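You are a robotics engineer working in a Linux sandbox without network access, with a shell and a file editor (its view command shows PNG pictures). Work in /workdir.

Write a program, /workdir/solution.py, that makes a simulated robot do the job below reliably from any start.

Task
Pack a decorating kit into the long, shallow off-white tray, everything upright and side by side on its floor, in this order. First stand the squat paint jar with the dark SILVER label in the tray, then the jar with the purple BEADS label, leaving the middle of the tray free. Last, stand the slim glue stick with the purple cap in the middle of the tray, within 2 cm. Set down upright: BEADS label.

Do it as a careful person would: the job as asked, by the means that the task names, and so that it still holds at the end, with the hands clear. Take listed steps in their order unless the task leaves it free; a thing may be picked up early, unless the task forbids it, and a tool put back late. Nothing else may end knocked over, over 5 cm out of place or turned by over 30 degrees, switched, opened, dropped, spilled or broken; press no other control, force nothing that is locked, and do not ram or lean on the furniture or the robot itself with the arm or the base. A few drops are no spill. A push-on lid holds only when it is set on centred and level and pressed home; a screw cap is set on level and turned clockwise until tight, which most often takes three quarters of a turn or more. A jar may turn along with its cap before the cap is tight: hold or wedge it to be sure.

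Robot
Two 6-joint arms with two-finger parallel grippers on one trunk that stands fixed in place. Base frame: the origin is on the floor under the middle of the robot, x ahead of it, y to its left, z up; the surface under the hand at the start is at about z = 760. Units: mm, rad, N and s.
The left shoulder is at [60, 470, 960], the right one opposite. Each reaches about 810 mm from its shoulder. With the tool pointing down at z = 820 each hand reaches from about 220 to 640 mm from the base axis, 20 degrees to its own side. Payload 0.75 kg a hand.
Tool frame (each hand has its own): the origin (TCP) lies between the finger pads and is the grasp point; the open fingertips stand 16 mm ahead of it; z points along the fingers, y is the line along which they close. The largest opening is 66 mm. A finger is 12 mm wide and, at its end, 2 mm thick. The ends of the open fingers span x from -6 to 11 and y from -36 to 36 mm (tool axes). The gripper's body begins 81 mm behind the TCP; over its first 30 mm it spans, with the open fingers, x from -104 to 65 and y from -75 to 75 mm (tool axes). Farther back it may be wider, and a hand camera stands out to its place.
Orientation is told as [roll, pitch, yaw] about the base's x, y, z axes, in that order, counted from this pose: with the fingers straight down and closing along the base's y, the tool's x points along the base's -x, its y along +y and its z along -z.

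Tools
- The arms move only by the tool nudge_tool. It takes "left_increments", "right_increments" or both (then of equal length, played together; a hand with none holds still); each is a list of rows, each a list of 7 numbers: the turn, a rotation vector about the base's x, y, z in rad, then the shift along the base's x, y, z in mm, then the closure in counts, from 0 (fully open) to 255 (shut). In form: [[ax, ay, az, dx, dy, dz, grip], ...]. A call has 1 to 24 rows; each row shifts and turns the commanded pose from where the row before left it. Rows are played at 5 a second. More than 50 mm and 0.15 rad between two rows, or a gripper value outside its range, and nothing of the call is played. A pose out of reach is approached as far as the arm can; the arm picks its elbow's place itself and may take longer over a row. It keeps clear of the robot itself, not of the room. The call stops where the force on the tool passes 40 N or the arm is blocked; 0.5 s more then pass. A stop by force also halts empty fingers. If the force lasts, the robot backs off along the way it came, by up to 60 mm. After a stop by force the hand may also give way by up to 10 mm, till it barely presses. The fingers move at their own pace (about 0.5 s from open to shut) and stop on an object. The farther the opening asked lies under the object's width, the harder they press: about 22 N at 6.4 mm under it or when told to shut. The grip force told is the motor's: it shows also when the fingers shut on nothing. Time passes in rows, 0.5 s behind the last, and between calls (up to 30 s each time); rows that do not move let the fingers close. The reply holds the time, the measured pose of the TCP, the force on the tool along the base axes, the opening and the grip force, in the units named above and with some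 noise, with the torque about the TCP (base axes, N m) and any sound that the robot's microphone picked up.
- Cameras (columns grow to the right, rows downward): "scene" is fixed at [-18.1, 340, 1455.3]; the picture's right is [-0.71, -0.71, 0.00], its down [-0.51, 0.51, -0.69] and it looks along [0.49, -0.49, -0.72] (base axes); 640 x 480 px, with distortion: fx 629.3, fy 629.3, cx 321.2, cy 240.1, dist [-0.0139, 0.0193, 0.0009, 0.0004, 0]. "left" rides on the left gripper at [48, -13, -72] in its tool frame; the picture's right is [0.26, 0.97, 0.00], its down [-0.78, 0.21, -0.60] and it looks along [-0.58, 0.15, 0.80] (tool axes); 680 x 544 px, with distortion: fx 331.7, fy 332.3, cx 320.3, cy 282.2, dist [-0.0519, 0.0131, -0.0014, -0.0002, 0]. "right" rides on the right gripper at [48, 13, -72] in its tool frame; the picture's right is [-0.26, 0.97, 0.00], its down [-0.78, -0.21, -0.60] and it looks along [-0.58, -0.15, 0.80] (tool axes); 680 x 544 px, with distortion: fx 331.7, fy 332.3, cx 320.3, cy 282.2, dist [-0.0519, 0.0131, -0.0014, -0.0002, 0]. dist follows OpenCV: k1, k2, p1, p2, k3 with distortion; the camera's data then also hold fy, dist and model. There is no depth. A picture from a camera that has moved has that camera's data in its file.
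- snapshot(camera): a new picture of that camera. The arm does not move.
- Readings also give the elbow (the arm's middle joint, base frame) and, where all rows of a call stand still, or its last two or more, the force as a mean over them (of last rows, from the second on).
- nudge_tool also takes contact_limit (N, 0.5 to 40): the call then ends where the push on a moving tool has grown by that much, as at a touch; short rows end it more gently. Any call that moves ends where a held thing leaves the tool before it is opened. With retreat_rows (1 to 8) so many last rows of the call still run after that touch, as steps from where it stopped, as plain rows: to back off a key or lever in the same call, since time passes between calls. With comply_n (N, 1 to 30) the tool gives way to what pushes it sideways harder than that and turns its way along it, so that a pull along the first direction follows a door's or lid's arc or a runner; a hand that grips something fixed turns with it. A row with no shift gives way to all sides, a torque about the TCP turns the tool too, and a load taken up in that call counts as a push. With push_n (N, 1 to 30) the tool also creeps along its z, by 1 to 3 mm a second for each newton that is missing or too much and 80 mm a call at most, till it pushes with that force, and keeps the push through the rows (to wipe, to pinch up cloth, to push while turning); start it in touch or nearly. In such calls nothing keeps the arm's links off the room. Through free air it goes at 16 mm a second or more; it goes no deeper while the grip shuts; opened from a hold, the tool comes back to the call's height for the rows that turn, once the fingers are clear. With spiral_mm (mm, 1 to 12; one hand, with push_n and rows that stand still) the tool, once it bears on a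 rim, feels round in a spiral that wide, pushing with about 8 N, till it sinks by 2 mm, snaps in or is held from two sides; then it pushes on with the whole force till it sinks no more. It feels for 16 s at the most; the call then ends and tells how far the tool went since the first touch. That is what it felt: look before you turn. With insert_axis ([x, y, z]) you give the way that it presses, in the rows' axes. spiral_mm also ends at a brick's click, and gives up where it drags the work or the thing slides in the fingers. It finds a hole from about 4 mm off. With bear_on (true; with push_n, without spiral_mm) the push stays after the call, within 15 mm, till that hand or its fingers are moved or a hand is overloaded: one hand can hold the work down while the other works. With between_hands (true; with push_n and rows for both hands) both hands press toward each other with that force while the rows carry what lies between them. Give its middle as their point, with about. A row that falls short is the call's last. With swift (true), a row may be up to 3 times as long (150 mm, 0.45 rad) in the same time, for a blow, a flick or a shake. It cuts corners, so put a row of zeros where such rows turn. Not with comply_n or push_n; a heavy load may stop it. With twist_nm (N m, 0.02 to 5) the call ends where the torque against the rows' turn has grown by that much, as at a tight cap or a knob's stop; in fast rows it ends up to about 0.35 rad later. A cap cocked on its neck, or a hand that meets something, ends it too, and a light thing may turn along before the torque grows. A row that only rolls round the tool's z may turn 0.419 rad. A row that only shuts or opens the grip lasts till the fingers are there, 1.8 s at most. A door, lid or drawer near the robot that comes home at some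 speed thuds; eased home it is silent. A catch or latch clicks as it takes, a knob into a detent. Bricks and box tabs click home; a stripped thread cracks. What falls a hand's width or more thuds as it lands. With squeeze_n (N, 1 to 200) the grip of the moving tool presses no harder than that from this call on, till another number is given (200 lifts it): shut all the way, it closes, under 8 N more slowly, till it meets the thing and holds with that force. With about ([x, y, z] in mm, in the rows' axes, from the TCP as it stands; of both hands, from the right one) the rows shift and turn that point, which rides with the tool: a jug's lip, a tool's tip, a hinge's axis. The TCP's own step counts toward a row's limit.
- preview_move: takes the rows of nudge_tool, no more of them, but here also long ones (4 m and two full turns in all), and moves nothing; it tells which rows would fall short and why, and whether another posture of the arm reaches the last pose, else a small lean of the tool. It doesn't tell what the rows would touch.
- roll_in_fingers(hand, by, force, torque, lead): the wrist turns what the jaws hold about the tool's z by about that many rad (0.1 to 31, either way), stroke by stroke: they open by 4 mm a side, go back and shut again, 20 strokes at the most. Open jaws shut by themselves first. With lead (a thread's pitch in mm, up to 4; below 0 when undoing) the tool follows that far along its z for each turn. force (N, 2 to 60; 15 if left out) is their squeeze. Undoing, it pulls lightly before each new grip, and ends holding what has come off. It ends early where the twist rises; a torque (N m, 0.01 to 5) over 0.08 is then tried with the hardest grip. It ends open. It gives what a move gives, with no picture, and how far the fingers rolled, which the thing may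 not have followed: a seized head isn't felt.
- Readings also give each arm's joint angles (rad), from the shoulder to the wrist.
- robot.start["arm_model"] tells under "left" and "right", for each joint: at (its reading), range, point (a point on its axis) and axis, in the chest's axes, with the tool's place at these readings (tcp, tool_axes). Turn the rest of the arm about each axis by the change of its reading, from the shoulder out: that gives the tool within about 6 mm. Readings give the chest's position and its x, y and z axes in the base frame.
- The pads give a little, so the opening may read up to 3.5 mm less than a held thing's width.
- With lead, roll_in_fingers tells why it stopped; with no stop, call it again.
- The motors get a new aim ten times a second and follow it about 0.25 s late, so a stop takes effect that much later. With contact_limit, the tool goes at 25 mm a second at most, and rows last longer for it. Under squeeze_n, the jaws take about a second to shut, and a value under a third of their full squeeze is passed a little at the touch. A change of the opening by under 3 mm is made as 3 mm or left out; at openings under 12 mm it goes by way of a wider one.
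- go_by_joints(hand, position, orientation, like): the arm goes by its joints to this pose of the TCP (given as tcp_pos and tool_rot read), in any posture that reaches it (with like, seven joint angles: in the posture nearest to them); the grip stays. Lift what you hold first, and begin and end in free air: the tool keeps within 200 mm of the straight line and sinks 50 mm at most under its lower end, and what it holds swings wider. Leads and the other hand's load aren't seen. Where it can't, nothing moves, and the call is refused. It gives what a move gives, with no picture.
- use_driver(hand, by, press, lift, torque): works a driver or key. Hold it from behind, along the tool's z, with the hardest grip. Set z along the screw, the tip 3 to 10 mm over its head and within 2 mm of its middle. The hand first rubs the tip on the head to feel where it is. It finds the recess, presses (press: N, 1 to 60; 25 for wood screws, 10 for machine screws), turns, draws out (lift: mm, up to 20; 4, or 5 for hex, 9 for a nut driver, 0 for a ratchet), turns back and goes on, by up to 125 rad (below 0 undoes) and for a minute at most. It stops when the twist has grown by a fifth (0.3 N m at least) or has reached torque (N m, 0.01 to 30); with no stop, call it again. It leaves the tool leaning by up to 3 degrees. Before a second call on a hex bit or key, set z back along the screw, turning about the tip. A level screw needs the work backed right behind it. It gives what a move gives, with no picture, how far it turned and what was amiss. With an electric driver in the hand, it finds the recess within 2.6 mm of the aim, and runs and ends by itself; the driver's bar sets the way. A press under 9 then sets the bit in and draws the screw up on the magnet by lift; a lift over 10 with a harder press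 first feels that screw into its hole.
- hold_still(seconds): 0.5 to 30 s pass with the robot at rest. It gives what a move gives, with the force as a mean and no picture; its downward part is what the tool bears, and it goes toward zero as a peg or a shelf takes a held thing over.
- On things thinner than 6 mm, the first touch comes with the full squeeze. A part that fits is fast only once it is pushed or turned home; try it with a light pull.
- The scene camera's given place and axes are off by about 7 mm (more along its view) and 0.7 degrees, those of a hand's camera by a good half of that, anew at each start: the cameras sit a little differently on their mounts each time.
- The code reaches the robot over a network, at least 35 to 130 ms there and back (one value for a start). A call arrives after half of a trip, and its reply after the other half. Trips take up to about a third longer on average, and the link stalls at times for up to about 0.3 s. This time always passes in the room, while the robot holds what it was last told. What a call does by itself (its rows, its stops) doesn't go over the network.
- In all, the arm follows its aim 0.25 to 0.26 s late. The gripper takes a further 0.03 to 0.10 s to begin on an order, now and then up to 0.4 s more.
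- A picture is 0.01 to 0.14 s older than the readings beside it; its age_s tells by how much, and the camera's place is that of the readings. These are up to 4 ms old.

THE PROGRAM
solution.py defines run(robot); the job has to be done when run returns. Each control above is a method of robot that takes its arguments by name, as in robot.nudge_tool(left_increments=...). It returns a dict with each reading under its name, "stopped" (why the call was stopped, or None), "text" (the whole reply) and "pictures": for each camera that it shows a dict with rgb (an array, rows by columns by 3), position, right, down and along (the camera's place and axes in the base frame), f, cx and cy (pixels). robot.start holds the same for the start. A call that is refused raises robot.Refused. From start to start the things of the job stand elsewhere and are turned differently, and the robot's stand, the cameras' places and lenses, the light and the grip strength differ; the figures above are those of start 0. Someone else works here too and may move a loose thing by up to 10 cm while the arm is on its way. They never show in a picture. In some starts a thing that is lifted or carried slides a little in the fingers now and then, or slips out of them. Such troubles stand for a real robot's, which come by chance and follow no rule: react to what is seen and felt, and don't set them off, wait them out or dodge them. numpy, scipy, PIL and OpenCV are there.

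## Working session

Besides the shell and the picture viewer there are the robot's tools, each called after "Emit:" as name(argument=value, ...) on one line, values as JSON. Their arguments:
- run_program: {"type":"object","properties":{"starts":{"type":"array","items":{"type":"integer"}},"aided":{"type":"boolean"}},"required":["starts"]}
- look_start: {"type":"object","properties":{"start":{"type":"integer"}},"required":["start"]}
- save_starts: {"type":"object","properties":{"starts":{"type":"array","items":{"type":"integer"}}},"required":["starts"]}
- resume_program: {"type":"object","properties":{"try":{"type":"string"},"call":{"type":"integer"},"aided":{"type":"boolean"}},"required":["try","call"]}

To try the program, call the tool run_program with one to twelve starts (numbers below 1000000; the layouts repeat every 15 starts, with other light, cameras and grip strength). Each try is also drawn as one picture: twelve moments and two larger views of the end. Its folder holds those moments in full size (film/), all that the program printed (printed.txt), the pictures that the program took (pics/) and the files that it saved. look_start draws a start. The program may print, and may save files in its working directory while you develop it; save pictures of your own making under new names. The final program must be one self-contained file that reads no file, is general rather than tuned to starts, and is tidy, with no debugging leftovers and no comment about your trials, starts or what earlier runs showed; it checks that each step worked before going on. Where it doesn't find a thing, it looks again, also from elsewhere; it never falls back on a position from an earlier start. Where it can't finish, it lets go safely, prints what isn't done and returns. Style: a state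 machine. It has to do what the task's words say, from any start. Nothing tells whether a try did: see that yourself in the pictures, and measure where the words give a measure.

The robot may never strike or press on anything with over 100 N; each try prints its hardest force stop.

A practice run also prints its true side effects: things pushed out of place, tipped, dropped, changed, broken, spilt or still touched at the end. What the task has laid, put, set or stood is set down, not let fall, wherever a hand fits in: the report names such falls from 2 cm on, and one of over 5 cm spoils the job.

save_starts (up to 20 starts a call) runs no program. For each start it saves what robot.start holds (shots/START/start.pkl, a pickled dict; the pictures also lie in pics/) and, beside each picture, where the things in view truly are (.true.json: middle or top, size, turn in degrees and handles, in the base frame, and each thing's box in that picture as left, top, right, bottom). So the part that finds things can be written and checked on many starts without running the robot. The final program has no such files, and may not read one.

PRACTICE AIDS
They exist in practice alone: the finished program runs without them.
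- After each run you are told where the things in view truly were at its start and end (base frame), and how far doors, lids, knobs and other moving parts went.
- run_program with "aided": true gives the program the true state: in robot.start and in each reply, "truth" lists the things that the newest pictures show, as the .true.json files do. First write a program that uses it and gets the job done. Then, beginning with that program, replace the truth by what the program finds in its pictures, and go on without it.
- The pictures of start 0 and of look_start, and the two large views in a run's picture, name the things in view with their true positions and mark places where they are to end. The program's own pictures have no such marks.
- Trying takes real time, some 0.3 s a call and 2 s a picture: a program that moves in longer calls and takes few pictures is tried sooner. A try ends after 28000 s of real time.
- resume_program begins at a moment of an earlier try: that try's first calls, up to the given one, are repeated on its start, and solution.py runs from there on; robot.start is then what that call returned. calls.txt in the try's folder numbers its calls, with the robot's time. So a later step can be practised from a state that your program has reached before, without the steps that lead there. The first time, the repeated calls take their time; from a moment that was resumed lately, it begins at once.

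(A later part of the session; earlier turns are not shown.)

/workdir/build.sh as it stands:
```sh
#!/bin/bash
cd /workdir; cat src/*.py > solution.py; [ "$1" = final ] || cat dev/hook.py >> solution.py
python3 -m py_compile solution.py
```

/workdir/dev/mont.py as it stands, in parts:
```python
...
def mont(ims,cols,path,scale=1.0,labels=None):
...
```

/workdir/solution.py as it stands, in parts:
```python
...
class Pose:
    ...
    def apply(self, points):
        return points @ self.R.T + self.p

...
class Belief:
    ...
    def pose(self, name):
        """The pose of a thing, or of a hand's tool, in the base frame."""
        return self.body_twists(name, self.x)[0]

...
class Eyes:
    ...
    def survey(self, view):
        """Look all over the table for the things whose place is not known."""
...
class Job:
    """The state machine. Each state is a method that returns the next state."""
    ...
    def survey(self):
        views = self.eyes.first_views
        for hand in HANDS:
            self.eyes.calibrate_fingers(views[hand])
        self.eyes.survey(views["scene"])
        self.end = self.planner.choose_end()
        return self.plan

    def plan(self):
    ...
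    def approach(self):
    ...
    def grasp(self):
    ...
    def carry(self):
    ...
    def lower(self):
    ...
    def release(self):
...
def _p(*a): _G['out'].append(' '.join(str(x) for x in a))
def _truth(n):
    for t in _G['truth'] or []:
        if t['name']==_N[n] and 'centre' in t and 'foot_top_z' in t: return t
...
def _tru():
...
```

```bash
cd /workdir && cat src/7_job.py dev/hook.py dev/t_survey.py dev/t_scan.py dev/mont.py
```

```text
# ---------------------------------------------------------------- the job

class Job:
    """The state machine. Each state is a method that returns the next state."""

    def __init__(self, robot):
        self.robot = robot
        self.arms = {hand: Arm(robot, hand) for hand in HANDS}
        self.eyes = Eyes(robot, self.arms)
        self.belief = self.eyes.belief
        self.planner = Planner(self.arms, self.belief)
        self.done = []
        self.name = self.leg = self.end = None
        self.parked = set()

    def run(self):
        state = self.survey
        for _ in range(40):
            state = state()
            if state is None:
                break

    # moves

    def move(self, hand, poses, step):
        arm, path = self.arms[hand], []
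        error = self.belief.joint_error(hand)
        q, last = arm.q + error, self.belief.pose(hand)
        samples = [last]
        for pose in poses:
            if np.linalg.norm(pose.p - samples[-1].p) > 1.0 or pose is poses[-1]:
                samples += samples[-1].steps_to(pose, step, step / 220)
        if step > 10.0:
            samples[-1:] = [samples[-2].toward(samples[-1], share) for share in (0.6, 0.88, 1.0)]
        for pose in samples[1:]:
            q = arm.solve(pose, q)
            path.append(q - error)
        self.parked.discard(hand)
        arm.follow(path)

    def travel(self, hand, goal):
        start = self.belief.pose(hand)
        way = [start.shifted(max(0.0, TRAVEL_Z - start.p[2]) * UP), goal.shifted(max(0.0, TRAVEL_Z - goal.p[2]) * UP), goal]
        self.move(hand, way, 30.0)

    def park(self, hand):
        if hand not in self.parked:
            arm = self.arms[hand]
            yaw = -0.15 * np.sign(arm.shoulder[1])
            self.travel(hand, Pose(tool_axes(yaw, 0.0), arm.shoulder + 250.0 * heading(yaw) + 60.0 * UP))
            self.parked.add(hand)

    def align(self, hand, goal, point, axis, tolerance):
        """Trim waist and wrist till a point of the tool is at its goal, as measured along a level axis."""
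        arm = self.arms[hand]
        for _ in range(6):
            tool, points, axes = arm.chain(arm.q + self.belief.joint_error(hand))
            here = tool.apply(point)
            error = goal - here
            if abs(error @ axis) < tolerance and flat_length(error) < 2.5:
                return True
            joints = [Arm.WAIST, Arm.WRIST]
            effects = np.cross(axes[joints], here - points[joints])[:, :2].T
            changes = np.linalg.solve(effects, error[:2])
            arm.trim({joint: change for joint, change, effect in zip(joints, changes, effects.T)
                      if abs(change) * np.linalg.norm(effect) > 0.5})
        return False

    # states

    def survey(self):
        views = self.eyes.first_views
        for hand in HANDS:
            self.eyes.calibrate_fingers(views[hand])
        self.eyes.survey(views["scene"])
        self.end = self.planner.choose_end()
        return self.plan

    def plan(self):
        todo = [name for name in ORDER if name not in self.done]
        if not todo:
            return self.finish
        name = self.name = todo[0]
        self.leg = self.planner.leg(name, self.belief.pose(name).p, self.planner.seat(name, self.end),
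                                    self.planner.obstacles([name]))
        return self.approach

    def grip(self):
        return grip_pose(self.name, self.belief.pose(self.name).p, self.leg.pick_yaw, self.leg.lean)

    def approach(self):
        name, hand = self.name, self.leg.hand
        self.park(HANDS[hand == "left"])
        self.arms[hand].opening = FULL_GAP
        self.travel(hand, drawn_back(self.grip(), 100.0))
        if self.eyes.look(hand, name)[name] != SEEN:
            return self.plan
        self.arms[hand].opening = opening_for(name)
        for distance in (60.0, 32.0):
            self.move(hand, [drawn_back(self.grip(), distance)], 10.0)
            if self.eyes.look(hand, name)[name] != SEEN:
                return self.plan
        return self.grasp

    def grasp(self):
        name, hand = self.name, self.leg.hand
        arm, grip = self.arms[hand], self.grip()
        self.align(hand, drawn_back(grip, 32.0).apply(PINCH), PINCH, grip.R[:, 1], 0.8)
        self.move(hand, [grip], 7.0)
        self.eyes.look(hand, name)
        arm.set_opening(0.0)
        held = self.belief.pose(hand).inverse() @ self.belief.pose(name)
        held.p[1] -= held.apply(SHAPES[name].grip_z * UP)[1]
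        self.belief.put(name, held, [1.5, 0.5, 1.5, 0.015, 0.02, 0.015], hand)
        self.eyes.look(hand)
        return self.carry

    def holding_at(self, foot):
        """The tool's pose that stands the held thing upright with its foot at a place."""
        held = self.belief.pose(self.leg.hand).inverse() @ self.belief.pose(self.name)
        axes = tool_axes(self.leg.place_yaw, self.leg.lean)
        axes = turn(np.cross(axes @ held.R[:, 2], UP)) @ axes
        return Pose(axes, foot - axes @ held.p)

    def carry(self):
        name, hand = self.name, self.leg.hand
        self.move(hand, [self.belief.pose(hand).shifted(40.0 * UP)], 10.0)
        self.eyes.look(hand)
        height = 95.0 if name == "glue" else 40.0
        goal = self.holding_at(self.planner.seat(name, self.end) + height * UP)
        self.move(hand, self.planner.carry_way(hand, name, self.belief.pose(hand), goal), 20.0)
        self.eyes.look(hand, "tray")
        return self.lower

    def lower(self):
        name, hand = self.name, self.leg.hand
        arm = self.arms[hand]
        for _ in range(2):
            entry = self.holding_at(self.planner.seat(name, self.end) + 6.0 * UP)
            q = arm.solve(entry, arm.q)
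            reach = flat_length(entry.p - arm.shoulder)
            hover = arm.chain(q - np.eye(6)[Arm.SHOULDER] * 13.0 / reach)[0]
            if _ == 0:
                self.move(hand, [hover], 7.0)
                self.eyes.look(hand, "tray")
        foot = (self.belief.pose(hand).inverse() @ self.belief.pose(name)).p
        self.align(hand, hover.apply(foot), foot, self.belief.pose("tray").R[:, 1], 0.8)
        self.eyes.look(hand, "tray")
        arm.dip((self.belief.pose(name).p[2] - FLOOR_Z + 4.0) / reach)
        self.eyes.look(hand, "tray")
        return self.release

    def release(self):
        name, hand = self.name, self.leg.hand
        foot = self.belief.pose(name).p
        self.arms[hand].set_opening(min(FULL_GAP, SHAPES[name].grip_width + 10.0))
        self.belief.put(name, Pose(np.eye(3), np.array([foot[0], foot[1], FLOOR_Z])), [2.0, 2.0, 1.0, 0.01, 0.01, 0.0])
        self.move(hand, [drawn_back(self.belief.pose(hand), 40.0)], 8.0)
        self.move(hand, [drawn_back(self.belief.pose(hand), 60.0)], 20.0)
        self.eyes.look(hand, name)
        self.done.append(name)
        return self.plan

    def finish(self):
        for hand in HANDS:
            self.park(hand)
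        self.eyes.look("scene")


def run(robot):
    Job(robot).run()


# ======== dev hook (not in the final file)
import pickle as _pk, time as _tm, traceback as _tb
_N=dict(silver='silver paint jar',beads='bead jar',glue='glue stick',tray='emblem tray')
_G=dict(job=None,truth=None,n=0,out=[],log=[],snap=0)
np.set_printoptions(precision=1,suppress=True,linewidth=220)
def _p(*a): _G['out'].append(' '.join(str(x) for x in a))
def _truth(n):
    for t in _G['truth'] or []:
        if t['name']==_N[n] and 'centre' in t and 'foot_top_z' in t: return t
class _Rb:
    def __init__(s,r): s.r=r;s.start=r.start;s.Refused=r.Refused;_G['truth']=r.start.get('truth');_G['log'].append(('start',{},s.pack(r.start)))
    def pack(s,r):
        r=dict(r);r['pictures']={c:{**p,'rgb':cv2.imencode('.png',p['rgb'])[1]} for c,p in r.get('pictures',{}).items()};return r
    def __getattr__(s,k):
        def f(**kw):
            r=getattr(s.r,k)(**kw);_G['n']+=1;_G['log'].append((k,kw,s.pack(r)))
            if r.get('truth'): _G['truth']=r['truth']
            if r.get('stopped'): _p('   #%d STOPPED'%_G['n'],r['stopped'])
            ex=[l for l in r['text'].split('\n') if k!='snapshot' and not l.startswith(('t:','left_','right_','chest','left joints','right joints','truth'))]
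            if ex: _p('   #%d TEXT'%_G['n'],' / '.join(ex)[:300])
            return r
        return f
def _wrap(cls,name,after=None,before=None):
    o=getattr(cls,name)
    def f(s,*a,**k):
        if before: before(s,*a,**k)
        r=o(s,*a,**k)
        if after: after(s,r,*a,**k)
        return r
    f.__name__=name;setattr(cls,name,f)
def _rel():
    j=_G['job'];B=j.belief;s=''
    if not j.name or not B.knows(j.name) or not j.leg or not j.leg.hand: return s
    h=j.leg.hand;P=B.pose(j.name);T=B.pose(h);ih=T.inverse().apply(P.apply(SHAPES[j.name].grip_z*UP))-PINCH
    s+=f' inhand{ih} gap{j.arms[h].gap}'
    if B.knows('tray'):
        tr=B.pose('tray');s+=f' intray{tr.inverse().apply(P.p)} tilt{np.degrees(np.arccos(min(1,P.R[2,2]))):.1f}'
    return s
def _tru():
    j=_G['job'];s=''
    if not j.name: return s
    t,y=_truth(j.name),_truth('tray')
    if t and y:
        d=turn(-np.radians(y['yaw'])*UP)@(np.array(t['centre'])-y['centre'])
        if j.belief.knows('tray'): d=d*np.sign(j.belief.pose('tray').R[:,0]@heading(np.radians(y['yaw'])))
        s+=f" TRUE{d[:2]} z{t['foot_top_z'][0]-760:.0f} t{t['tilt']} tray{y['centre'][:2]},{y['yaw']:.0f},t{y['tilt']}"
    return s
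def _overlay(view,eyes,res):
    B=eyes.belief;im=cv2.imdecode(_G['log'][-1][2]['pictures'][view.camera]['rgb'],1)[:,:,::-1].copy() if view.camera in _G['log'][-1][2]['pictures'] else None
    if im is None: return
    cam=B.camera(view.camera).inverse()
    for n in SHAPES:
        if B.knows(n):
            m=eyes.mask(view,[n])
            for ft in SHAPES[n].features:
                o=view.outline(ft,cam@B.pose(n))
                for u,k in zip(o.pixels[::2],view.sample(m,o.pixels[::2]) if len(o) else []):
                    if np.abs(u).max()<3000: cv2.circle(im,tuple(np.round(u).astype(int)),1,((0,255,0) if res.get(n)==SEEN else (0,0,255)) if k>.5 else (255,120,0),-1)
    cv2.imwrite('o_%03d.jpg'%_G['n'],im,[1,90])
def _look(s,r,camera,*a,**k):
    _overlay(_G['view'],s,r if isinstance(r,dict) else {})
    _p('   #%d look'%_G['n'],camera[0],' '.join(f"{n[0]}:{v[:4]}{_G['fits'].get(n,'')}" for n,v in r.items() if v!=HIDDEN),_rel(),_tru())
def _snap(s,r,*a): _G['view']=r;_G['fits']={}
def _fit(s,r,view,name,*a,**k): _G.setdefault('fits',{})[name]='(%.2f/%d/%.0f)'%(r.support,r.inliers,r.surprise)
def _move(s,r,hand,poses,*a,**k):
    T=s.belief.pose(hand);R=turn(-bearing(T.p-s.arms[hand].shoulder)*UP)
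    _p('   #%d move'%_G['n'],hand[0],poses[-1].p,'err(r,t,z)',R@(T.p-poses[-1].p),'lead',np.round(1000*s.arms[hand].lead()).astype(int))
def _trim(s,r,ch): _p('   #%d trim'%_G['n'],{k:round(1000*v,1) for k,v in ch.items()},'got',np.round(1000*(s.q-_G['q0'])).astype(int))
def _q0(s,*a): _G['q0']=s.q.copy()
_wrap(Eyes,'look',_look);_wrap(Eyes,'snap',_snap);_wrap(Belief,'fit',_fit);_wrap(Job,'move',_move);_wrap(Arm,'trim',_trim,_q0)
_wrap(Arm,'dip',lambda s,r,a:_p('   #%d dip'%_G['n'],round(1000*a),'got',np.round(1000*(s.q-_G['q0'])).astype(int),_rel()),_q0)
for _s in STATES if 'STATES' in globals() else [k for k,v in vars(Job).items() if k in('survey','plan','approach','grasp','carry','lower','release','finish','check','search','give_up','recover','upend','lift','align_over','regrip','calibrate','set_aside','verify')]:
    _wrap(Job,_s,before=lambda s,_s=_s:_p(_s.upper(),s.name,(f'{s.leg.hand} c{s.leg.cost:.1f} lean{np.degrees(s.leg.lean):.0f} yaw{np.degrees(s.leg.pick_yaw):.0f}/{np.degrees(s.leg.place_yaw):.0f} end{s.end}' if _s=='approach' else '')))
def run(robot):
    try:
        _G['job']=Job(_Rb(robot));_G['job'].run()
    except BaseException:
        _p(_tb.format_exc());print(_tb.format_exc()[-600:])
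    open('dbg.txt','w').write('\n'.join(_G['out'])+'\n');_pk.dump(_G['log'],open('log.pkl','wb'))
import sys,pickle,json,time,glob
exec(''.join(open(f).read() for f in sorted(glob.glob('/workdir/src/*.py'))))
np.set_printoptions(precision=0,suppress=True,linewidth=200)
NAMES=dict(silver='silver paint jar',beads='bead jar',glue='glue stick',tray='emblem tray')
class Rb: Refused=KeyError
for i in map(int,sys.argv[1:]):
    s=pickle.load(open(f'/workdir/shots/{i}/start.pkl','rb'));rb=Rb();rb.start=s
    T={t['name']:t for t in json.load(open(f'/workdir/shots/{i}/pics/000_scene.true.json'))['things'] if 'centre' in t}
    j=Job(rb);V=j.eyes.first_views;t=time.time();ok=[j.eyes.calibrate_fingers(V[h]) for h in HANDS];j.eyes.survey(V['scene']);B=j.belief
    out=f'{i}: {"" if all(ok) else ok} '+' '.join(f"{n[0]}{flat_length(B.pose(n).p-np.array(T[NAMES[n]]['centre'])):.0f}" if B.knows(n) else n+' NONE' for n in SHAPES)
    if all(B.knows(n) for n in SHAPES) and i<15:
        end=j.planner.choose_end();feet={n:B.pose(n).p for n in ORDER}
        for n in ORDER:
            st,feet[n]=feet[n],j.planner.seat(n,end);l=j.planner.leg(n,st,feet[n],[(f,SHAPES[o].radius,f[2]+SHAPES[o].height) for o,f in feet.items() if o!=n])
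            if l.hand: sh=j.arms[l.hand].shoulder;out+=f' | {n[0]} {l.hand[0]} c{l.cost:.1f} lean{np.degrees(l.lean):.0f} sw{np.degrees(l.pick_yaw-bearing(st-sh)):.0f}/{np.degrees(l.place_yaw-bearing(feet[n]-sh)):.0f}'
            else: out+=f' | {n[0]} NONE'
    print(out,f'{time.time()-t:.0f}s',flush=True)
import sys,pickle,json,time,glob
exec(''.join(open(f).read() for f in sorted(glob.glob('/workdir/src/[1-4]*.py'))))
np.set_printoptions(precision=1,suppress=True,linewidth=200)
NAMES=dict(silver='silver paint jar',beads='bead jar',glue='glue stick',tray='emblem tray')
class Rb: pass
for i in map(int,sys.argv[1:]):
    s=pickle.load(open(f'/workdir/shots/{i}/start.pkl','rb'));rb=Rb();rb.start=s
    T={t['name']:t for t in json.load(open(f'/workdir/shots/{i}/pics/000_scene.true.json'))['things'] if 'centre' in t}
    arms={h:Arm(rb,h) for h in HANDS};views={c:View(c,p) for c,p in s['pictures'].items()};B=Belief(arms,views);v=views['scene'];cam=B.camera('scene');mask=v.open_mask([])
    out=f'{i}: '
    for n in SHAPES:
        t=time.time();hits=v.scan(SHAPES[n].features[0],cam,Pose(np.eye(3),np.array([450,0,760.])),900,np.arange(30)*np.pi/30 if n=='tray' else [0],mask)
        out+=f'\n   {n} {time.time()-t:.1f}s '
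        for sc,h in hits[:4]:
            B.put(n,h,[50,50,0,0,0,.2 if n=='tray' else 0]);f=B.fit(v,n,SHAPES[n].features,mask)
            who=min(T,key=lambda k:flat_length(np.array(T[k]['centre'])-h.p)+('lid' in k));d=flat_length(np.array(T[who]['centre'])-h.p)
            out+=f'| {who[:6] if d<45 else "?"} {sc:.2f} s{f.support:.2f} m{f.surprise:.0f} '
    print(out)
import cv2,numpy as np
def mont(ims,cols,path,scale=1.0,labels=None):
    H=max(i.shape[0] for i in ims);W=max(i.shape[1] for i in ims);out=[]
    for k,i in enumerate(ims):
        a=np.zeros((H,W,3),np.uint8);a[:i.shape[0],:i.shape[1]]=i[:,:,::-1]
        a=cv2.resize(a,None,fx=scale,fy=scale,interpolation=cv2.INTER_AREA if scale<1 else cv2.INTER_CUBIC)
        cv2.putText(a,str(labels[k] if labels else k),(4,18),0,.6,(0,255,255),2);out.append(a)
    while len(out)%cols: out.append(np.zeros_like(out[0]))
    cv2.imwrite(path,np.vstack([np.hstack(out[i:i+cols]) for i in range(0,len(out),cols)]))
```

View /workdir/start0/pics/000_scene.png

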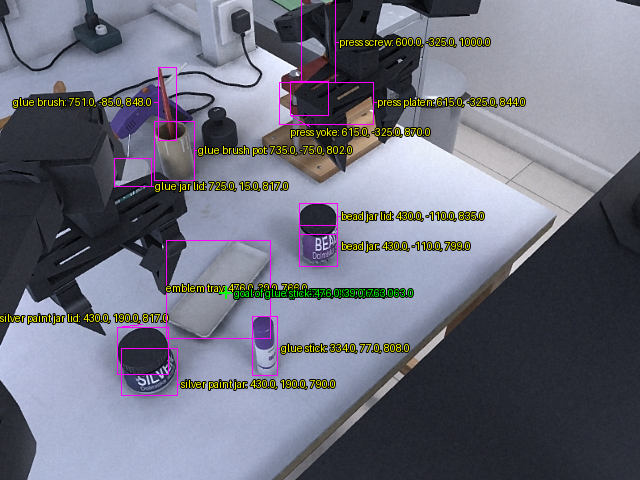

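Emit:
run_program(starts=[0], aided=true)

```text
start 0: the program ran to its end; ended at 108 s after 80 calls; force stops 0; side effects: none; picture: runs/007_start0/film.png
truly, at the start (base frame, mm): silver paint jar middle [430.0, 190.0, 790.0], turned -90.0 degrees; emblem tray top [476.0, 39.0, 763.0], turned -73.0 degrees; bead jar middle [430.0, -110.0, 799.0], turned -90.0 degrees; glue stick middle [334.0, 77.0, 808.0], turned -71.0 degrees; silver paint jar lid middle [430.0, 190.0, 817.0], turned -90.0 degrees; bead jar lid middle [430.0, -110.0, 835.0], turned -90.0 degrees; emblem tray middle [476.0, 39.0, 766.0], turned -73.0 degrees; press screw middle [600.0, -325.0, 1000.0], turned to 0.0 degrees (shut 0.0, open 1800.0); press yoke middle [615.0, -325.0, 870.0], slid to 0.0 (shut 0.0, open 60.0); press platen middle [615.0, -325.0, 844.0], slid to -0.0 (shut 0.0, open 14.0); glue brush middle [751.0, -85.0, 848.0], turned 60.0 degrees; glue jar lid middle [725.0, 15.0, 817.0], turned -80.0 degrees; glue brush pot middle [735.0, -75.0, 802.0], turned -90.0 degrees
truly, at the end (base frame, mm): silver paint jar middle [463.0, 84.0, 797.0], turned -96.0 degrees; emblem tray top [476.0, 39.0, 763.0], turned -73.0 degrees; bead jar middle [493.0, -11.0, 803.0], turned -87.0 degrees; glue stick middle [478.0, 38.0, 812.0], turned -76.0 degrees; press screw middle [600.0, -325.0, 1000.0], turned to 0.0 degrees (shut 0.0, open 1800.0); press yoke middle [615.0, -325.0, 870.0], slid to 0.0 (shut 0.0, open 60.0); press platen middle [615.0, -325.0, 844.0], slid to -0.0 (shut 0.0, open 14.0); silver paint jar lid middle [463.0, 84.0, 824.0], turned -96.0 degrees
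truly, parts that move: press screw turns from 0 (shut) to 1800 (open) degrees: 0 at the start, 0 to 0 on the way, 0 at the end; press yoke slides from 0 (shut) to 60 (open) mm: 0 at the start, 0 to 0 on the way, 0 at the end; press platen slides from 0 (shut) to 14 (open) mm: -0 at the start, -0 to -0 on the way, -0 at the end; board clip turns from 0 (shut) to 28 (open) degrees: -0 at the start, -0 to -0 on the way, -0 at the end; glue gun switch slides from 0 (shut) to 7 (open) mm: 0 at the start, 0 to 0 on the way, 0 at the end
```

View /workdir/runs/007_start0/film.png

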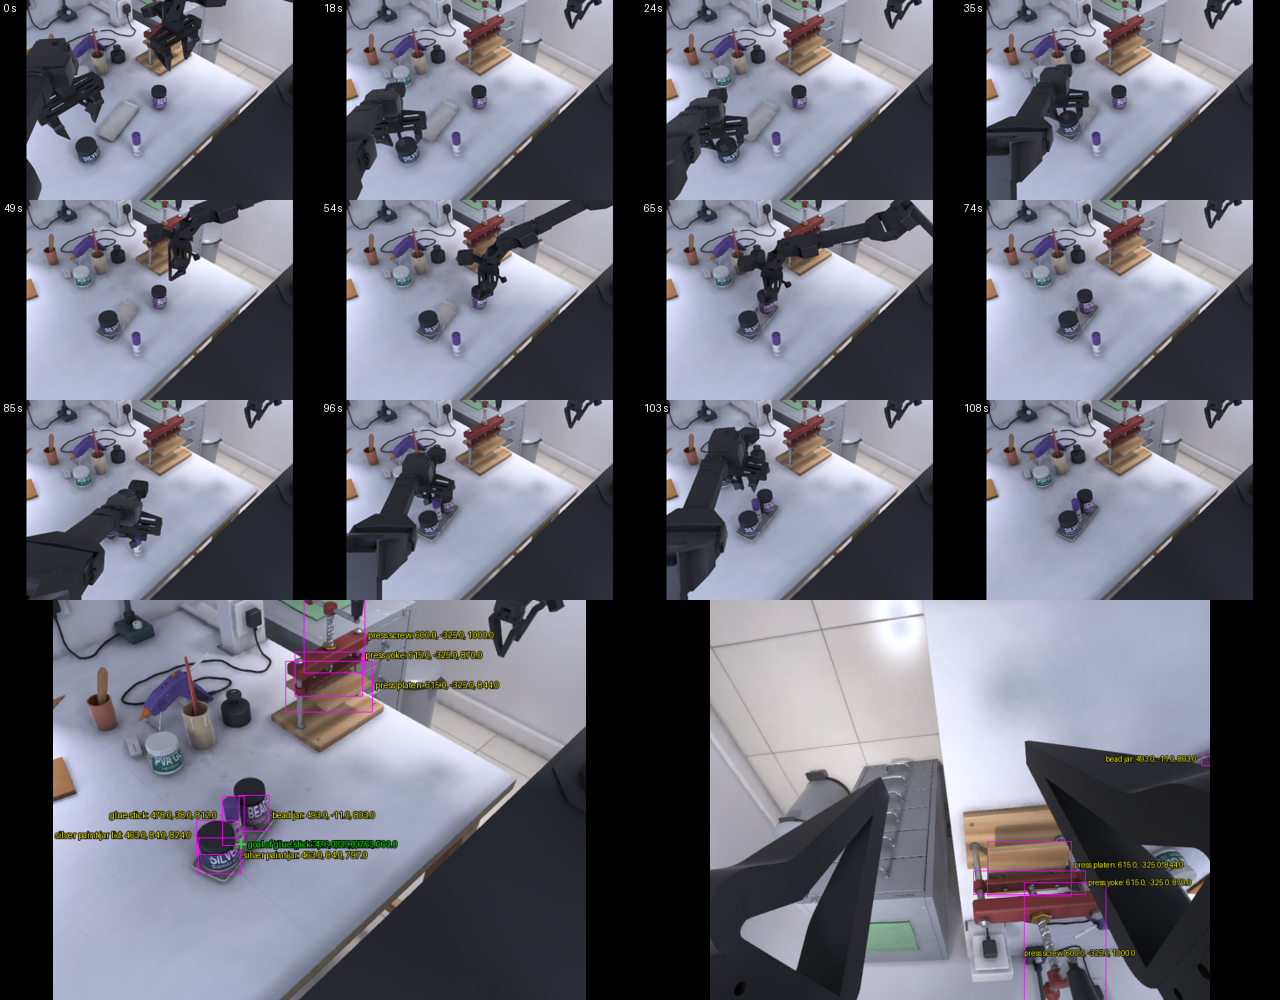

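```bash
cd /workdir && cat runs/007_start0/dbg.txt | cut -c1-260; ls runs/007_start0 | head -50
```

```text
SURVEY None 
PLAN None 
APPROACH silver left c0.0 lean8 yaw-37/-43 end1
   #1 move r [ 307.2 -432.7 1020. ] err(r,t,z) [-2.7  0.1  7.4] lead [  3 -16  14  -4 -16   5]
   #2 move l [430.5 195.4 922.9] err(r,t,z) [-3.2 -2.5 -4.7] lead [ -6   7 -10  -2   0   0]
   #3 look l s:seen(0.96/61/1) t:seen(0.86/61/1)  inhand[ 2.  -3.2 94.6] gap66.1 intray[157.6  -0.3   0. ] tilt0.0  TRUE[157.9  -0.2] z0 t0 tray[476.0, 39.0],-73,t0
   #4 move l [424.8 192.6 883.3] err(r,t,z) [-4.6  0.3 -2.7] lead [  4  11 -11  -7   0   7]
   #5 look l s:seen(0.91/64/1) t:seen(0.67/38/1)  inhand[-6.   0.1 57.8] gap66.1 intray[157.7  -0.3   0. ] tilt0.0  TRUE[157.9  -0.2] z0 t0 tray[476.0, 39.0],-73,t0
   #6 move l [427.2 190.3 855.6] err(r,t,z) [-2.4 -2.  -2.4] lead [ -1   5  -7  -6 -11   4]
   #7 look l s:seen(0.77/65/1)  inhand[-3.   1.1 29.8] gap66.1 intray[157.6  -0.5   0. ] tilt0.0  TRUE[157.9  -0.2] z0 t0 tray[476.0, 39.0],-73,t0
GRASP silver 
   #8 trim {0: np.float64(-2.3), 4: np.float64(-10.5)} got [  0   2  -2   7 -11  -8]
   #9 trim {0: np.float64(-4.7), 4: np.float64(3.0)} got [-2  0 -2  7 -3 -5]
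   #10 trim {0: np.float64(-5.2), 4: np.float64(9.5)} got [-7  0  0  5 10 -9]
   #11 move l [429.8 187.9 823.9] err(r,t,z) [ 0.8 -1.4  0.3] lead [  2   7  -9 -12  -1   9]
   #12 look l s:seen(0.76/72/1)  inhand[ 1.   1.1 -0.2] gap66.1 intray[157.5  -0.6   0. ] tilt0.0  TRUE[157.9  -0.2] z0 t0 tray[476.0, 39.0],-73,t0
   #14 look l s:seen(0.88/66/0)  inhand[ 1.1 -0.2 -0.4] gap57.2 intray[157.4   0.    0.1] tilt0.2  TRUE[157.2   1.1] z0 t0 tray[476.0, 39.0],-73,t0
CARRY silver 
   #15 move l [429.8 187.3 863.8] err(r,t,z) [-1.9  0.2  0.3] lead [  3 -30 -26 -10   8   7]
   #16 look l s:seen(0.89/67/0)  inhand[ 1.1 -0.3 -0.4] gap57.2 intray[159.3   1.   40.5] tilt0.3  TRUE[158.4   1.8] z40 t0 tray[476.0, 39.0],-73,t0
   #17 move l [462.6  82.6 866.6] err(r,t,z) [-1.1 -0.7 -5.3] lead [  1   0 -30  -2  14   1]
   #18 look l s:seen(0.88/66/0) t:seen(0.96/103/1)  inhand[ 1.1 -0.3 -0.4] gap57.2 intray[47.9  0.8 38. ] tilt0.2  TRUE[47.4  1.2] z37 t1 tray[476.0, 39.0],-73,t0
LOWER silver 
   #19 move l [464.4  81.8 845.6] err(r,t,z) [ 0.  -0.9 -4. ] lead [-1 -2 -8 -9 -2  5]
   #20 look l s:seen(0.87/66/0) t:seen(0.93/98/0)  inhand[ 1.2 -0.3 -0.5] gap57.2 intray[43.7 -0.8 18. ] tilt1.2  TRUE[43.7 -0.8] z17 t1 tray[476.0, 39.0],-73,t0
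   #21 trim {0: np.float64(-2.5)} got [-2  2  0  0 -2 -2]
   #22 look l s:seen(0.88/66/0) t:seen(0.81/85/4)  inhand[ 1.2 -0.3 -0.5] gap57.2 intray[44.3 -1.5 16.8] tilt1.2  TRUE[44.6 -1.1] z17 t1 tray[476.0, 39.0],-73,t0
   #23 dip 32 got [ 0 17  3  0 -3 -2]  inhand[ 1.2 -0.3 -0.5] gap57.2 intray[47.4  0.2  6.5] tilt0.3
   #24 look l s:seen(0.86/65/0) t:seen(0.75/86/2)  inhand[ 1.1 -0.2 -0.5] gap57.2 intray[46.9 -0.   6.9] tilt0.4  TRUE[47.1  0.2] z7 t1 tray[476.0, 39.0],-73,t0
RELEASE silver 
   #26 move l [459.2  87.6 863.8] err(r,t,z) [ 1.4  2.  -2.5] lead [  2 -42  -9 -12   2  11]
   #27 move l [457.   93.8 920.8] err(r,t,z) [2.3 3.  1.4] lead [  1 -40 -20  -5  11   7]
   #28 look l s:seen(0.82/51/1) t:seen(0.94/120/1)  inhand[ 2.  -6.4 94.4] gap66.1 intray[45.5 -1.   3.9] tilt0.1  TRUE[47.1  0.2] z7 t1 tray[476.0, 39.0],-73,t0
PLAN silver 
APPROACH beads right c0.5 lean20 yaw44/47 end1
   #29 move l [ 307.2  432.5 1020. ] err(r,t,z) [-0.   1.4  8.7] lead [  0 -15   1  -6   7   2]
   #30 move r [ 404.1 -132.4  935.7] err(r,t,z) [-3.2  1.8 -1.9] lead [ -2  12 -22  -3  -7  -3]
   #31 look r b:seen(0.82/37/1) g:seen(0.94/21/2)  inhand[-5.9  2.7 94.2] gap66.1 intray[-127.7   87.4    0. ] tilt0.0  TRUE[-129.    87.6] z0 t0 tray[476.0, 39.0],-73,t0
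   #32 move r [ 414.2 -124.1  898.1] err(r,t,z) [-2.3  2.   2. ] lead [ -4  15 -14  -4 -17   5]
   #33 look r b:seen(0.80/43/1)  inhand[-2.2 -2.3 62.7] gap66.1 intray[-127.8   87.4    0. ] tilt0.0  TRUE[-129.    87.6] z0 t0 tray[476.0, 39.0],-73,t0
   #34 move r [ 420.8 -117.5  871.8] err(r,t,z) [-1.8  0.3 -2.9] lead [ -4  10 -15  -2 -17  -4]
   #35 look r b:seen(0.84/53/2)  inhand[-2.2 -0.2 30.5] gap66.1 intray[-127.9   87.5    0. ] tilt0.0  TRUE[-129.    87.6] z0 t0 tray[476.0, 39.0],-73,t0
GRASP beads 
   #36 move r [ 427.8 -110.4  841.8] err(r,t,z) [-2.2  0.2 -2.8] lead [ -2   8 -16  -5 -19   3]
   #37 look r b:seen(0.88/65/5)  inhand[-2.3 -1.4 -1.2] gap66.1 intray[-127.6   87.7    0. ] tilt0.0  TRUE[-129.    87.6] z0 t0 tray[476.0, 39.0],-73,t0
   #39 look r b:seen(0.99/47/0)  inhand[-1.5  0.  -1.5] gap50.6 intray[-125.8   88.     0.2] tilt0.1  TRUE[-127.8   88.2] z0 t0 tray[476.0, 39.0],-73,t0
CARRY beads 
   #40 move r [ 425.5 -109.6  880. ] err(r,t,z) [-2.1  0.1 -0.3] lead [  0 -29 -24  -7  -4   9]
   #41 look r b:seen(0.99/48/0)  inhand[-1.7 -0.  -1.5] gap50.6 intray[-126.8   90.    39.9] tilt0.2  TRUE[-128.5   89.5] z39 t0 tray[476.0, 39.0],-73,t0
   #42 move r [487.4 -12.3 882.8] err(r,t,z) [-1.  -1.8 -7.7] lead [  4  -1 -26  -5   0   3]
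   #43 look r b:seen(0.99/48/0) t:seen(0.89/84/1)  inhand[-1.7 -0.  -1.4] gap50.6 intray[-53.6  -0.8  36.9] tilt0.4  TRUE[-53.1  -2.6] z37 t1 tray[476.0, 39.0],-73,t0
LOWER beads 
   #44 move r [488.9 -10.7 861.9] err(r,t,z) [-0.  -1.  -3.8] lead [  3   4  -6   2 -10   1]
   #45 look r b:seen(0.99/48/0) t:seen(0.91/89/0)  inhand[-1.7 -0.  -1.4] gap50.6 intray[-50.8  -3.8  18.1] tilt1.1  TRUE[-50.5  -4.4] z17 t1 tray[476.0, 39.0],-73,t0
   #46 look r b:seen(0.99/48/0) t:seen(0.94/91/0)  inhand[-1.7 -0.1 -1.4] gap50.6 intray[-50.8  -3.7  18.2] tilt1.2  TRUE[-50.5  -4.4] z17 t1 tray[476.0, 39.0],-73,t0
   #47 dip 31 got [ 0 18  7  2 -7 -1]  inhand[-1.7 -0.1 -1.4] gap50.6 intray[-52.3  -0.1   4.8] tilt0.2
   #48 look r b:seen(0.99/48/0) t:seen(0.89/106/4)  inhand[-1.7 -0.1 -1.4] gap50.6 intray[-52.9   0.1   4.2] tilt0.3  TRUE[-52.5  -0.7] z4 t1 tray[476.0, 39.0],-73,t0
RELEASE beads 
   #50 move r [477.2 -23.1 876.1] err(r,t,z) [-0.2  1.2 -4.5] lead [  0 -39  -3  -1   0  -5]
   #51 move r [462.5 -36.1 928.4] err(r,t,z) [-1.4  0.4 -1.5] lead [  1 -38  -4  -2  -6  -3]
   #52 look r b:seen(0.85/39/0) t:seen(0.94/99/1)  inhand[-9.3 -3.1 89.2] gap61.6 intray[-52.5  -1.    3.5] tilt0.2  TRUE[-52.8  -1.6] z4 t0 tray[476.0, 39.0],-73,t0
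PLAN beads 
APPROACH glue left c1.4 lean15 yaw-55/-61 end1
   #53 move r [ 307.2 -432.7 1020. ] err(r,t,z) [ 0.3 -1.6 12. ] lead [  4 -10  13  -6 -14   1]
   #54 move l [317.3  98.  948.9] err(r,t,z) [-0.4  2.  -1.5] lead [ 10   6 -25 -11   4  10]
   #55 look l g:seen(0.86/44/1) s:seen(0.85/13/3) b:seen(0.95/22/1) t:seen(0.85/55/3)  inhand[-2.3 -2.7 98.4] gap66.1 intray[ 77.8 124.3   0. ] tilt0.0  TRUE[ 77.9 124.7] z0 t0 tray[476.0, 39.0],-73,t0
   #56 move l [322.9  88.6 910.2] err(r,t,z) [-1.  -0.2 -0.6] lead [  3   6  -9 -13  -4  14]
   #57 look l g:seen(0.91/58/2) b:seen(0.97/24/0) t:seen(0.84/61/1)  inhand[-2.3 -0.2 59.6] gap46.1 intray[ 77.8 124.3   0. ] tilt0.0  TRUE[ 77.9 124.7] z0 t0 tray[476.0, 39.0],-73,t0
   #58 move l [326.8  82.4 883.2] err(r,t,z) [ 0.6  0.5 -0. ] lead [ 3  5 -9 -9  0  8]
   #59 look l g:seen(0.86/66/1) b:seen(0.56/12/0) t:seen(0.76/55/0)  inhand[ 0.7 -0.2 32.4] gap46.1 intray[ 77.8 124.4   0. ] tilt0.0  TRUE[ 77.9 124.7] z0 t0 tray[476.0, 39.0],-73,t0
GRASP glue 
   #60 move l [331.3  75.6 852.3] err(r,t,z) [-0.8 -1.1 -0.8] lead [  0   6 -24 -10   2  10]
   #61 look l g:seen(0.70/70/2) t:seen(0.61/39/1)  inhand[-0.7  1.8 -0.6] gap46.1 intray[ 77.9 124.4   0. ] tilt0.0  TRUE[ 77.9 124.7] z0 t0 tray[476.0, 39.0],-73,t0
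   #63 look l g:seen(0.59/37/1) t:seen(0.54/35/5)  inhand[-0.1  0.2 -0.7] gap23.8 intray[ 77.  126.3   0.4] tilt0.5  TRUE[ 77.2 125.9] z0 t1 tray[476.0, 39.0],-73,t0
CARRY glue 
   #64 move l [329.   74.2 892. ] err(r,t,z) [ 0.5 -0.2  3.5] lead [  0 -37 -12 -13  -1  13]
   #65 look l g:seen(0.58/34/0) t:seen(0.74/40/1)  inhand[ 0.   0.2 -1. ] gap23.8 intray[ 75.9 126.   44.6] tilt0.7  TRUE[ 76.2 126.2] z44 t1 tray[476.0, 39.0],-73,t0
   #66 move l [473.2  37.4 949.3] err(r,t,z) [-1.1 -1.3 -4.4] lead [ -3   3 -21  -6   3  -1]
   #67 look l g:seen(0.55/22/0) t:seen(0.97/45/0)  inhand[ 0.1  0.2 -0.9] gap23.8 intray[ 0.2  2.9 93.8] tilt0.4  TRUE[-0.4  2.2] z93 t1 tray[476.0, 39.0],-73,t0
LOWER glue 
   #68 move l [474.6  36.  873.4] err(r,t,z) [-1.6  0.5 -5.1] lead [  0  -2  -3  -6 -10  -4]
   #69 look l g:seen(0.84/19/0) t:seen(0.98/39/0)  inhand[ 0.1  0.2 -0.7] gap23.8 intray[-1.1 -0.3 16.3] tilt0.7  TRUE[-1.2 -0.7] z16 t1 tray[476.0, 39.0],-73,t0
   #70 trim {4: np.float64(-10.2)} got [ 0  0  5 -2 -8  0]
   #71 trim {4: np.float64(-8.5)} got [  2   4   2   0 -18   0]
   #72 look l g:seen(0.87/18/0) t:seen(0.97/35/2)  inhand[ 0.1  0.2 -0.7] gap23.8 intray[-4.9 -2.7 12.9] tilt1.7  TRUE[-4.  -2.9] z12 t1 tray[476.0, 39.0],-73,t0
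   #73 dip 23 got [ 0 12  7  0 -5  0]  inhand[ 0.1  0.2 -0.7] gap23.8 intray[-1.9 -1.1  3.5] tilt0.9
   #74 look l g:seen(0.79/20/0) t:seen(0.94/32/1) b:seen(0.94/26/0)  inhand[ 0.2  0.2 -0.7] gap23.8 intray[-2.3 -1.5  4.1] tilt1.1  TRUE[-1.5 -1.6] z4 t1 tray[476.0, 39.0],-73,t0
RELEASE glue 
   #76 move l [469.2  46.4 893.1] err(r,t,z) [-0.3 -0.9 -3.1] lead [ -3 -43  -6 -12   6   3]
   #77 move l [461.9  59.5 948.1] err(r,t,z) [-1.2  0.6  0.6] lead [ -1 -37 -22 -12   6   8]
   #78 look l g:seen(0.83/21/0) s:seen(0.66/41/2) b:seen(0.82/19/3)  inhand[-3.3  2.6 96.5] gap33.7 intray[-2.5 -2.   2.9] tilt0.2  TRUE[-1.5 -1.6] z4 t0 tray[476.0, 39.0],-73,t0
PLAN glue 
FINISH glue 
   #79 move l [ 307.2  432.5 1020. ] err(r,t,z) [-1.2 -0.2  9.7] lead [ -6 -11   2  -7  -3  -3]
   #80 look s s:seen(0.85/13/0) b:seen(0.96/21/0) t:seen(0.72/25/0)  inhand[-225.1 -366.2  179.6] gap33.7 intray[-2.5 -2.   2.9] tilt0.2 
calls.txt
dbg.txt
film
film.png
log.pkl
o_003.jpg
o_005.jpg
o_007.jpg
o_012.jpg
o_014.jpg
o_016.jpg
o_018.jpg
o_020.jpg
o_022.jpg
o_024.jpg
o_028.jpg
o_031.jpg
o_033.jpg
o_035.jpg
o_037.jpg
o_039.jpg
o_041.jpg
o_043.jpg
o_045.jpg
o_046.jpg
o_048.jpg
o_052.jpg
o_055.jpg
o_057.jpg
o_059.jpg
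o_061.jpg
o_063.jpg
o_065.jpg
o_067.jpg
o_069.jpg
o_072.jpg
o_074.jpg
o_078.jpg
o_080.jpg
pics
printed.txt
solution.py
```

```bash
cd /workdir && cat > dev/m.py <<'E'
import sys,cv2,glob
sys.path.insert(0,'/workdir/dev')
from mont import mont
d=sys.argv[1];ns=sys.argv[2].split(',');sc=float(sys.argv[3]) if len(sys.argv)>3 else .6;cols=int(sys.argv[4]) if len(sys.argv)>4 else 3
d=glob.glob(f'/workdir/runs/{d}*')[0]
mont([cv2.imread(f'{d}/o_{int(n):03d}.jpg')[:,:,::-1] for n in ns],cols,'/workdir/m.png',sc,ns)
E
python3 dev/m.py 007 7,16,24,28,48,52,65,74,78 0.62
```

```text
(no output)
```

View /workdir/m.png

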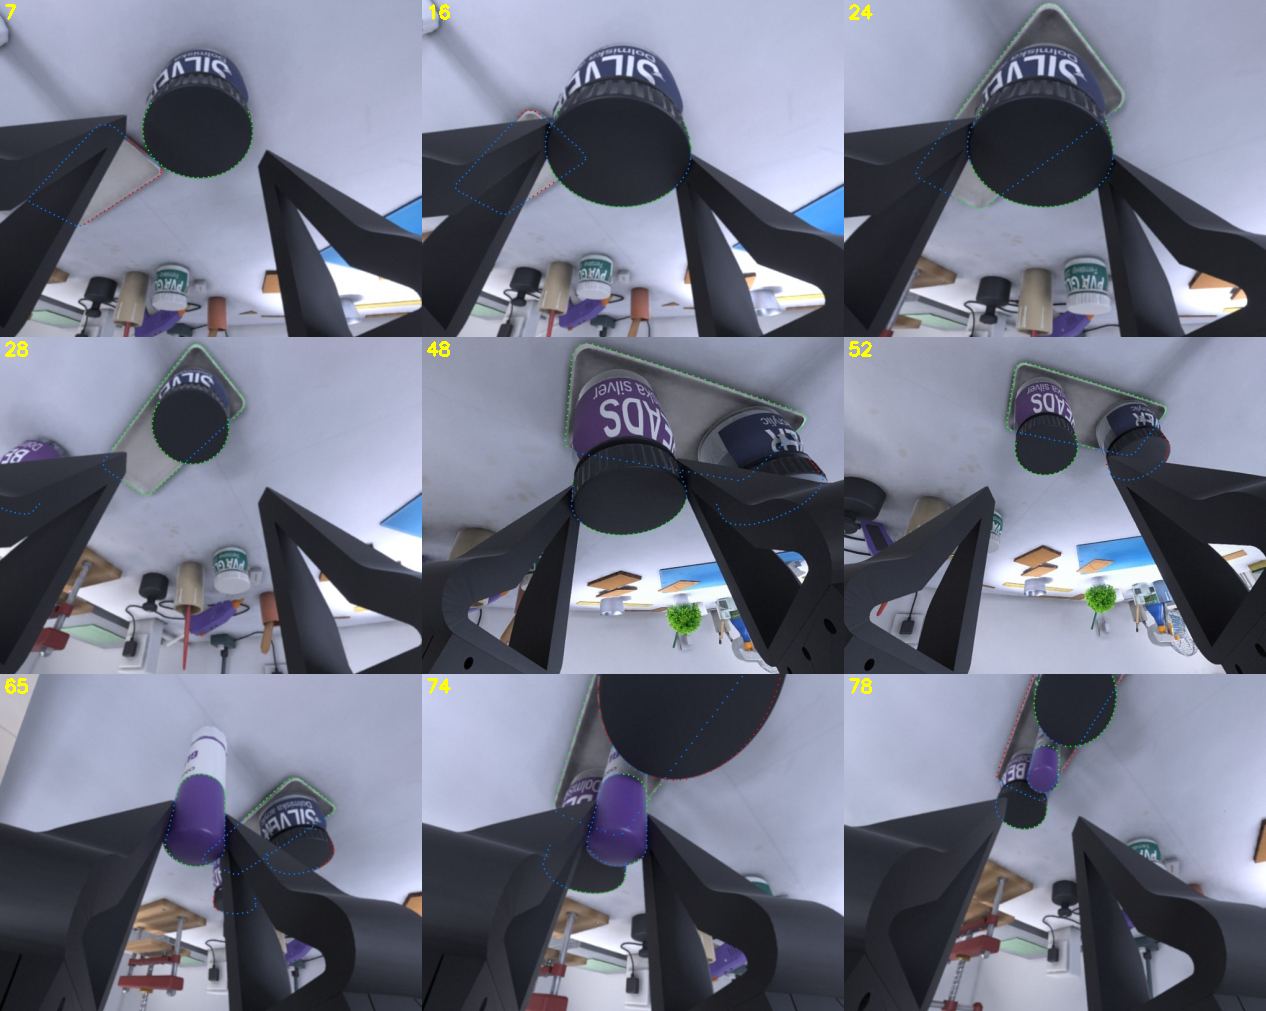

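```bash
cd /workdir && cat > dev/exp_seat.py <<'E'
def _run(s):
    s.survey()
    for seat,side in [(0,0),(38,0),(43,0),(46,0),(50,0),(44,2),(44,-2),(44,4)]:
        s.planner.seat=lambda name,end,seat=seat,side=side: s.belief.pose("tray").apply(np.array([end*seat,side,3.0]))
        s.done=[];s.plan();s.approach();s.grasp();s.carry();s.lower();s.release()
        _p('RESULT',seat,side,_tru(),_truth('silver'))
Job.run=_run
E
./build.sh && cat dev/exp_seat.py >> solution.py
```

```text
(no output)
```

Emit:
run_program(starts=[0], aided=true)

```text
start 0: the program ran to its end; ended at 229 s after 209 calls; force stops 0; side effects: none; picture: runs/008_start0/film.png
truly, at the start (base frame, mm): silver paint jar middle [430.0, 190.0, 790.0], turned -90.0 degrees; emblem tray top [476.0, 39.0, 763.0], turned -73.0 degrees; bead jar middle [430.0, -110.0, 799.0], turned -90.0 degrees; glue stick middle [334.0, 77.0, 808.0], turned -71.0 degrees; silver paint jar lid middle [430.0, 190.0, 817.0], turned -90.0 degrees; bead jar lid middle [430.0, -110.0, 835.0], turned -90.0 degrees; emblem tray middle [476.0, 39.0, 766.0], turned -73.0 degrees; press screw middle [600.0, -325.0, 1000.0], turned to 0.0 degrees (shut 0.0, open 1800.0); press yoke middle [615.0, -325.0, 870.0], slid to 0.0 (shut 0.0, open 60.0); press platen middle [615.0, -325.0, 844.0], slid to -0.0 (shut 0.0, open 14.0); glue brush middle [751.0, -85.0, 848.0], turned 60.0 degrees; glue jar lid middle [725.0, 15.0, 817.0], turned -80.0 degrees; glue brush pot middle [735.0, -75.0, 802.0], turned -90.0 degrees
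truly, at the end (base frame, mm): silver paint jar middle [467.0, 87.0, 796.0], turned -92.0 degrees; bead jar middle [430.0, -110.0, 799.0], turned -90.0 degrees; glue stick middle [334.0, 77.0, 808.0], turned -71.0 degrees; silver paint jar lid middle [469.0, 89.0, 823.0], turned -92.0 degrees; emblem tray middle [480.0, 45.0, 766.0], turned -72.0 degrees; bead jar lid middle [430.0, -110.0, 835.0], turned -90.0 degrees; glue jar lid middle [725.0, 15.0, 817.0], turned -80.0 degrees; glue jar middle [725.0, 15.0, 790.0], turned -80.0 degrees; press screw middle [600.0, -325.0, 1000.0], turned to 0.0 degrees (shut 0.0, open 1800.0); glue brush middle [751.0, -85.0, 848.0], turned 60.0 degrees; glue brush pot middle [735.0, -75.0, 802.0], turned -90.0 degrees; press yoke middle [615.0, -325.0, 870.0], slid to 0.0 (shut 0.0, open 60.0); press platen middle [615.0, -325.0, 844.0], slid to -0.0 (shut 0.0, open 14.0); eraser middle [815.0, 35.0, 766.0], turned -20.0 degrees; iron weight middle [745.0, -175.0, 796.0], turned -90.0 degrees; cardboard blank middle [844.0, 203.0, 766.0], turned -104.0 degrees
truly, parts that move: press screw turns from 0 (shut) to 1800 (open) degrees: 0 at the start, 0 to 0 on the way, 0 at the end; press yoke slides from 0 (shut) to 60 (open) mm: 0 at the start, 0 to 0 on the way, 0 at the end; press platen slides from 0 (shut) to 14 (open) mm: -0 at the start, -0 to -0 on the way, -0 at the end; board clip turns from 0 (shut) to 28 (open) degrees: -0 at the start, -0 to -0 on the way, -0 at the end; glue gun switch slides from 0 (shut) to 7 (open) mm: 0 at the start, 0 to 0 on the way, 0 at the end; glue gun trigger turns from 0 (shut) to 16 (open) degrees: -0 at the start, -0 to -0 on the way, -0 at the end
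```

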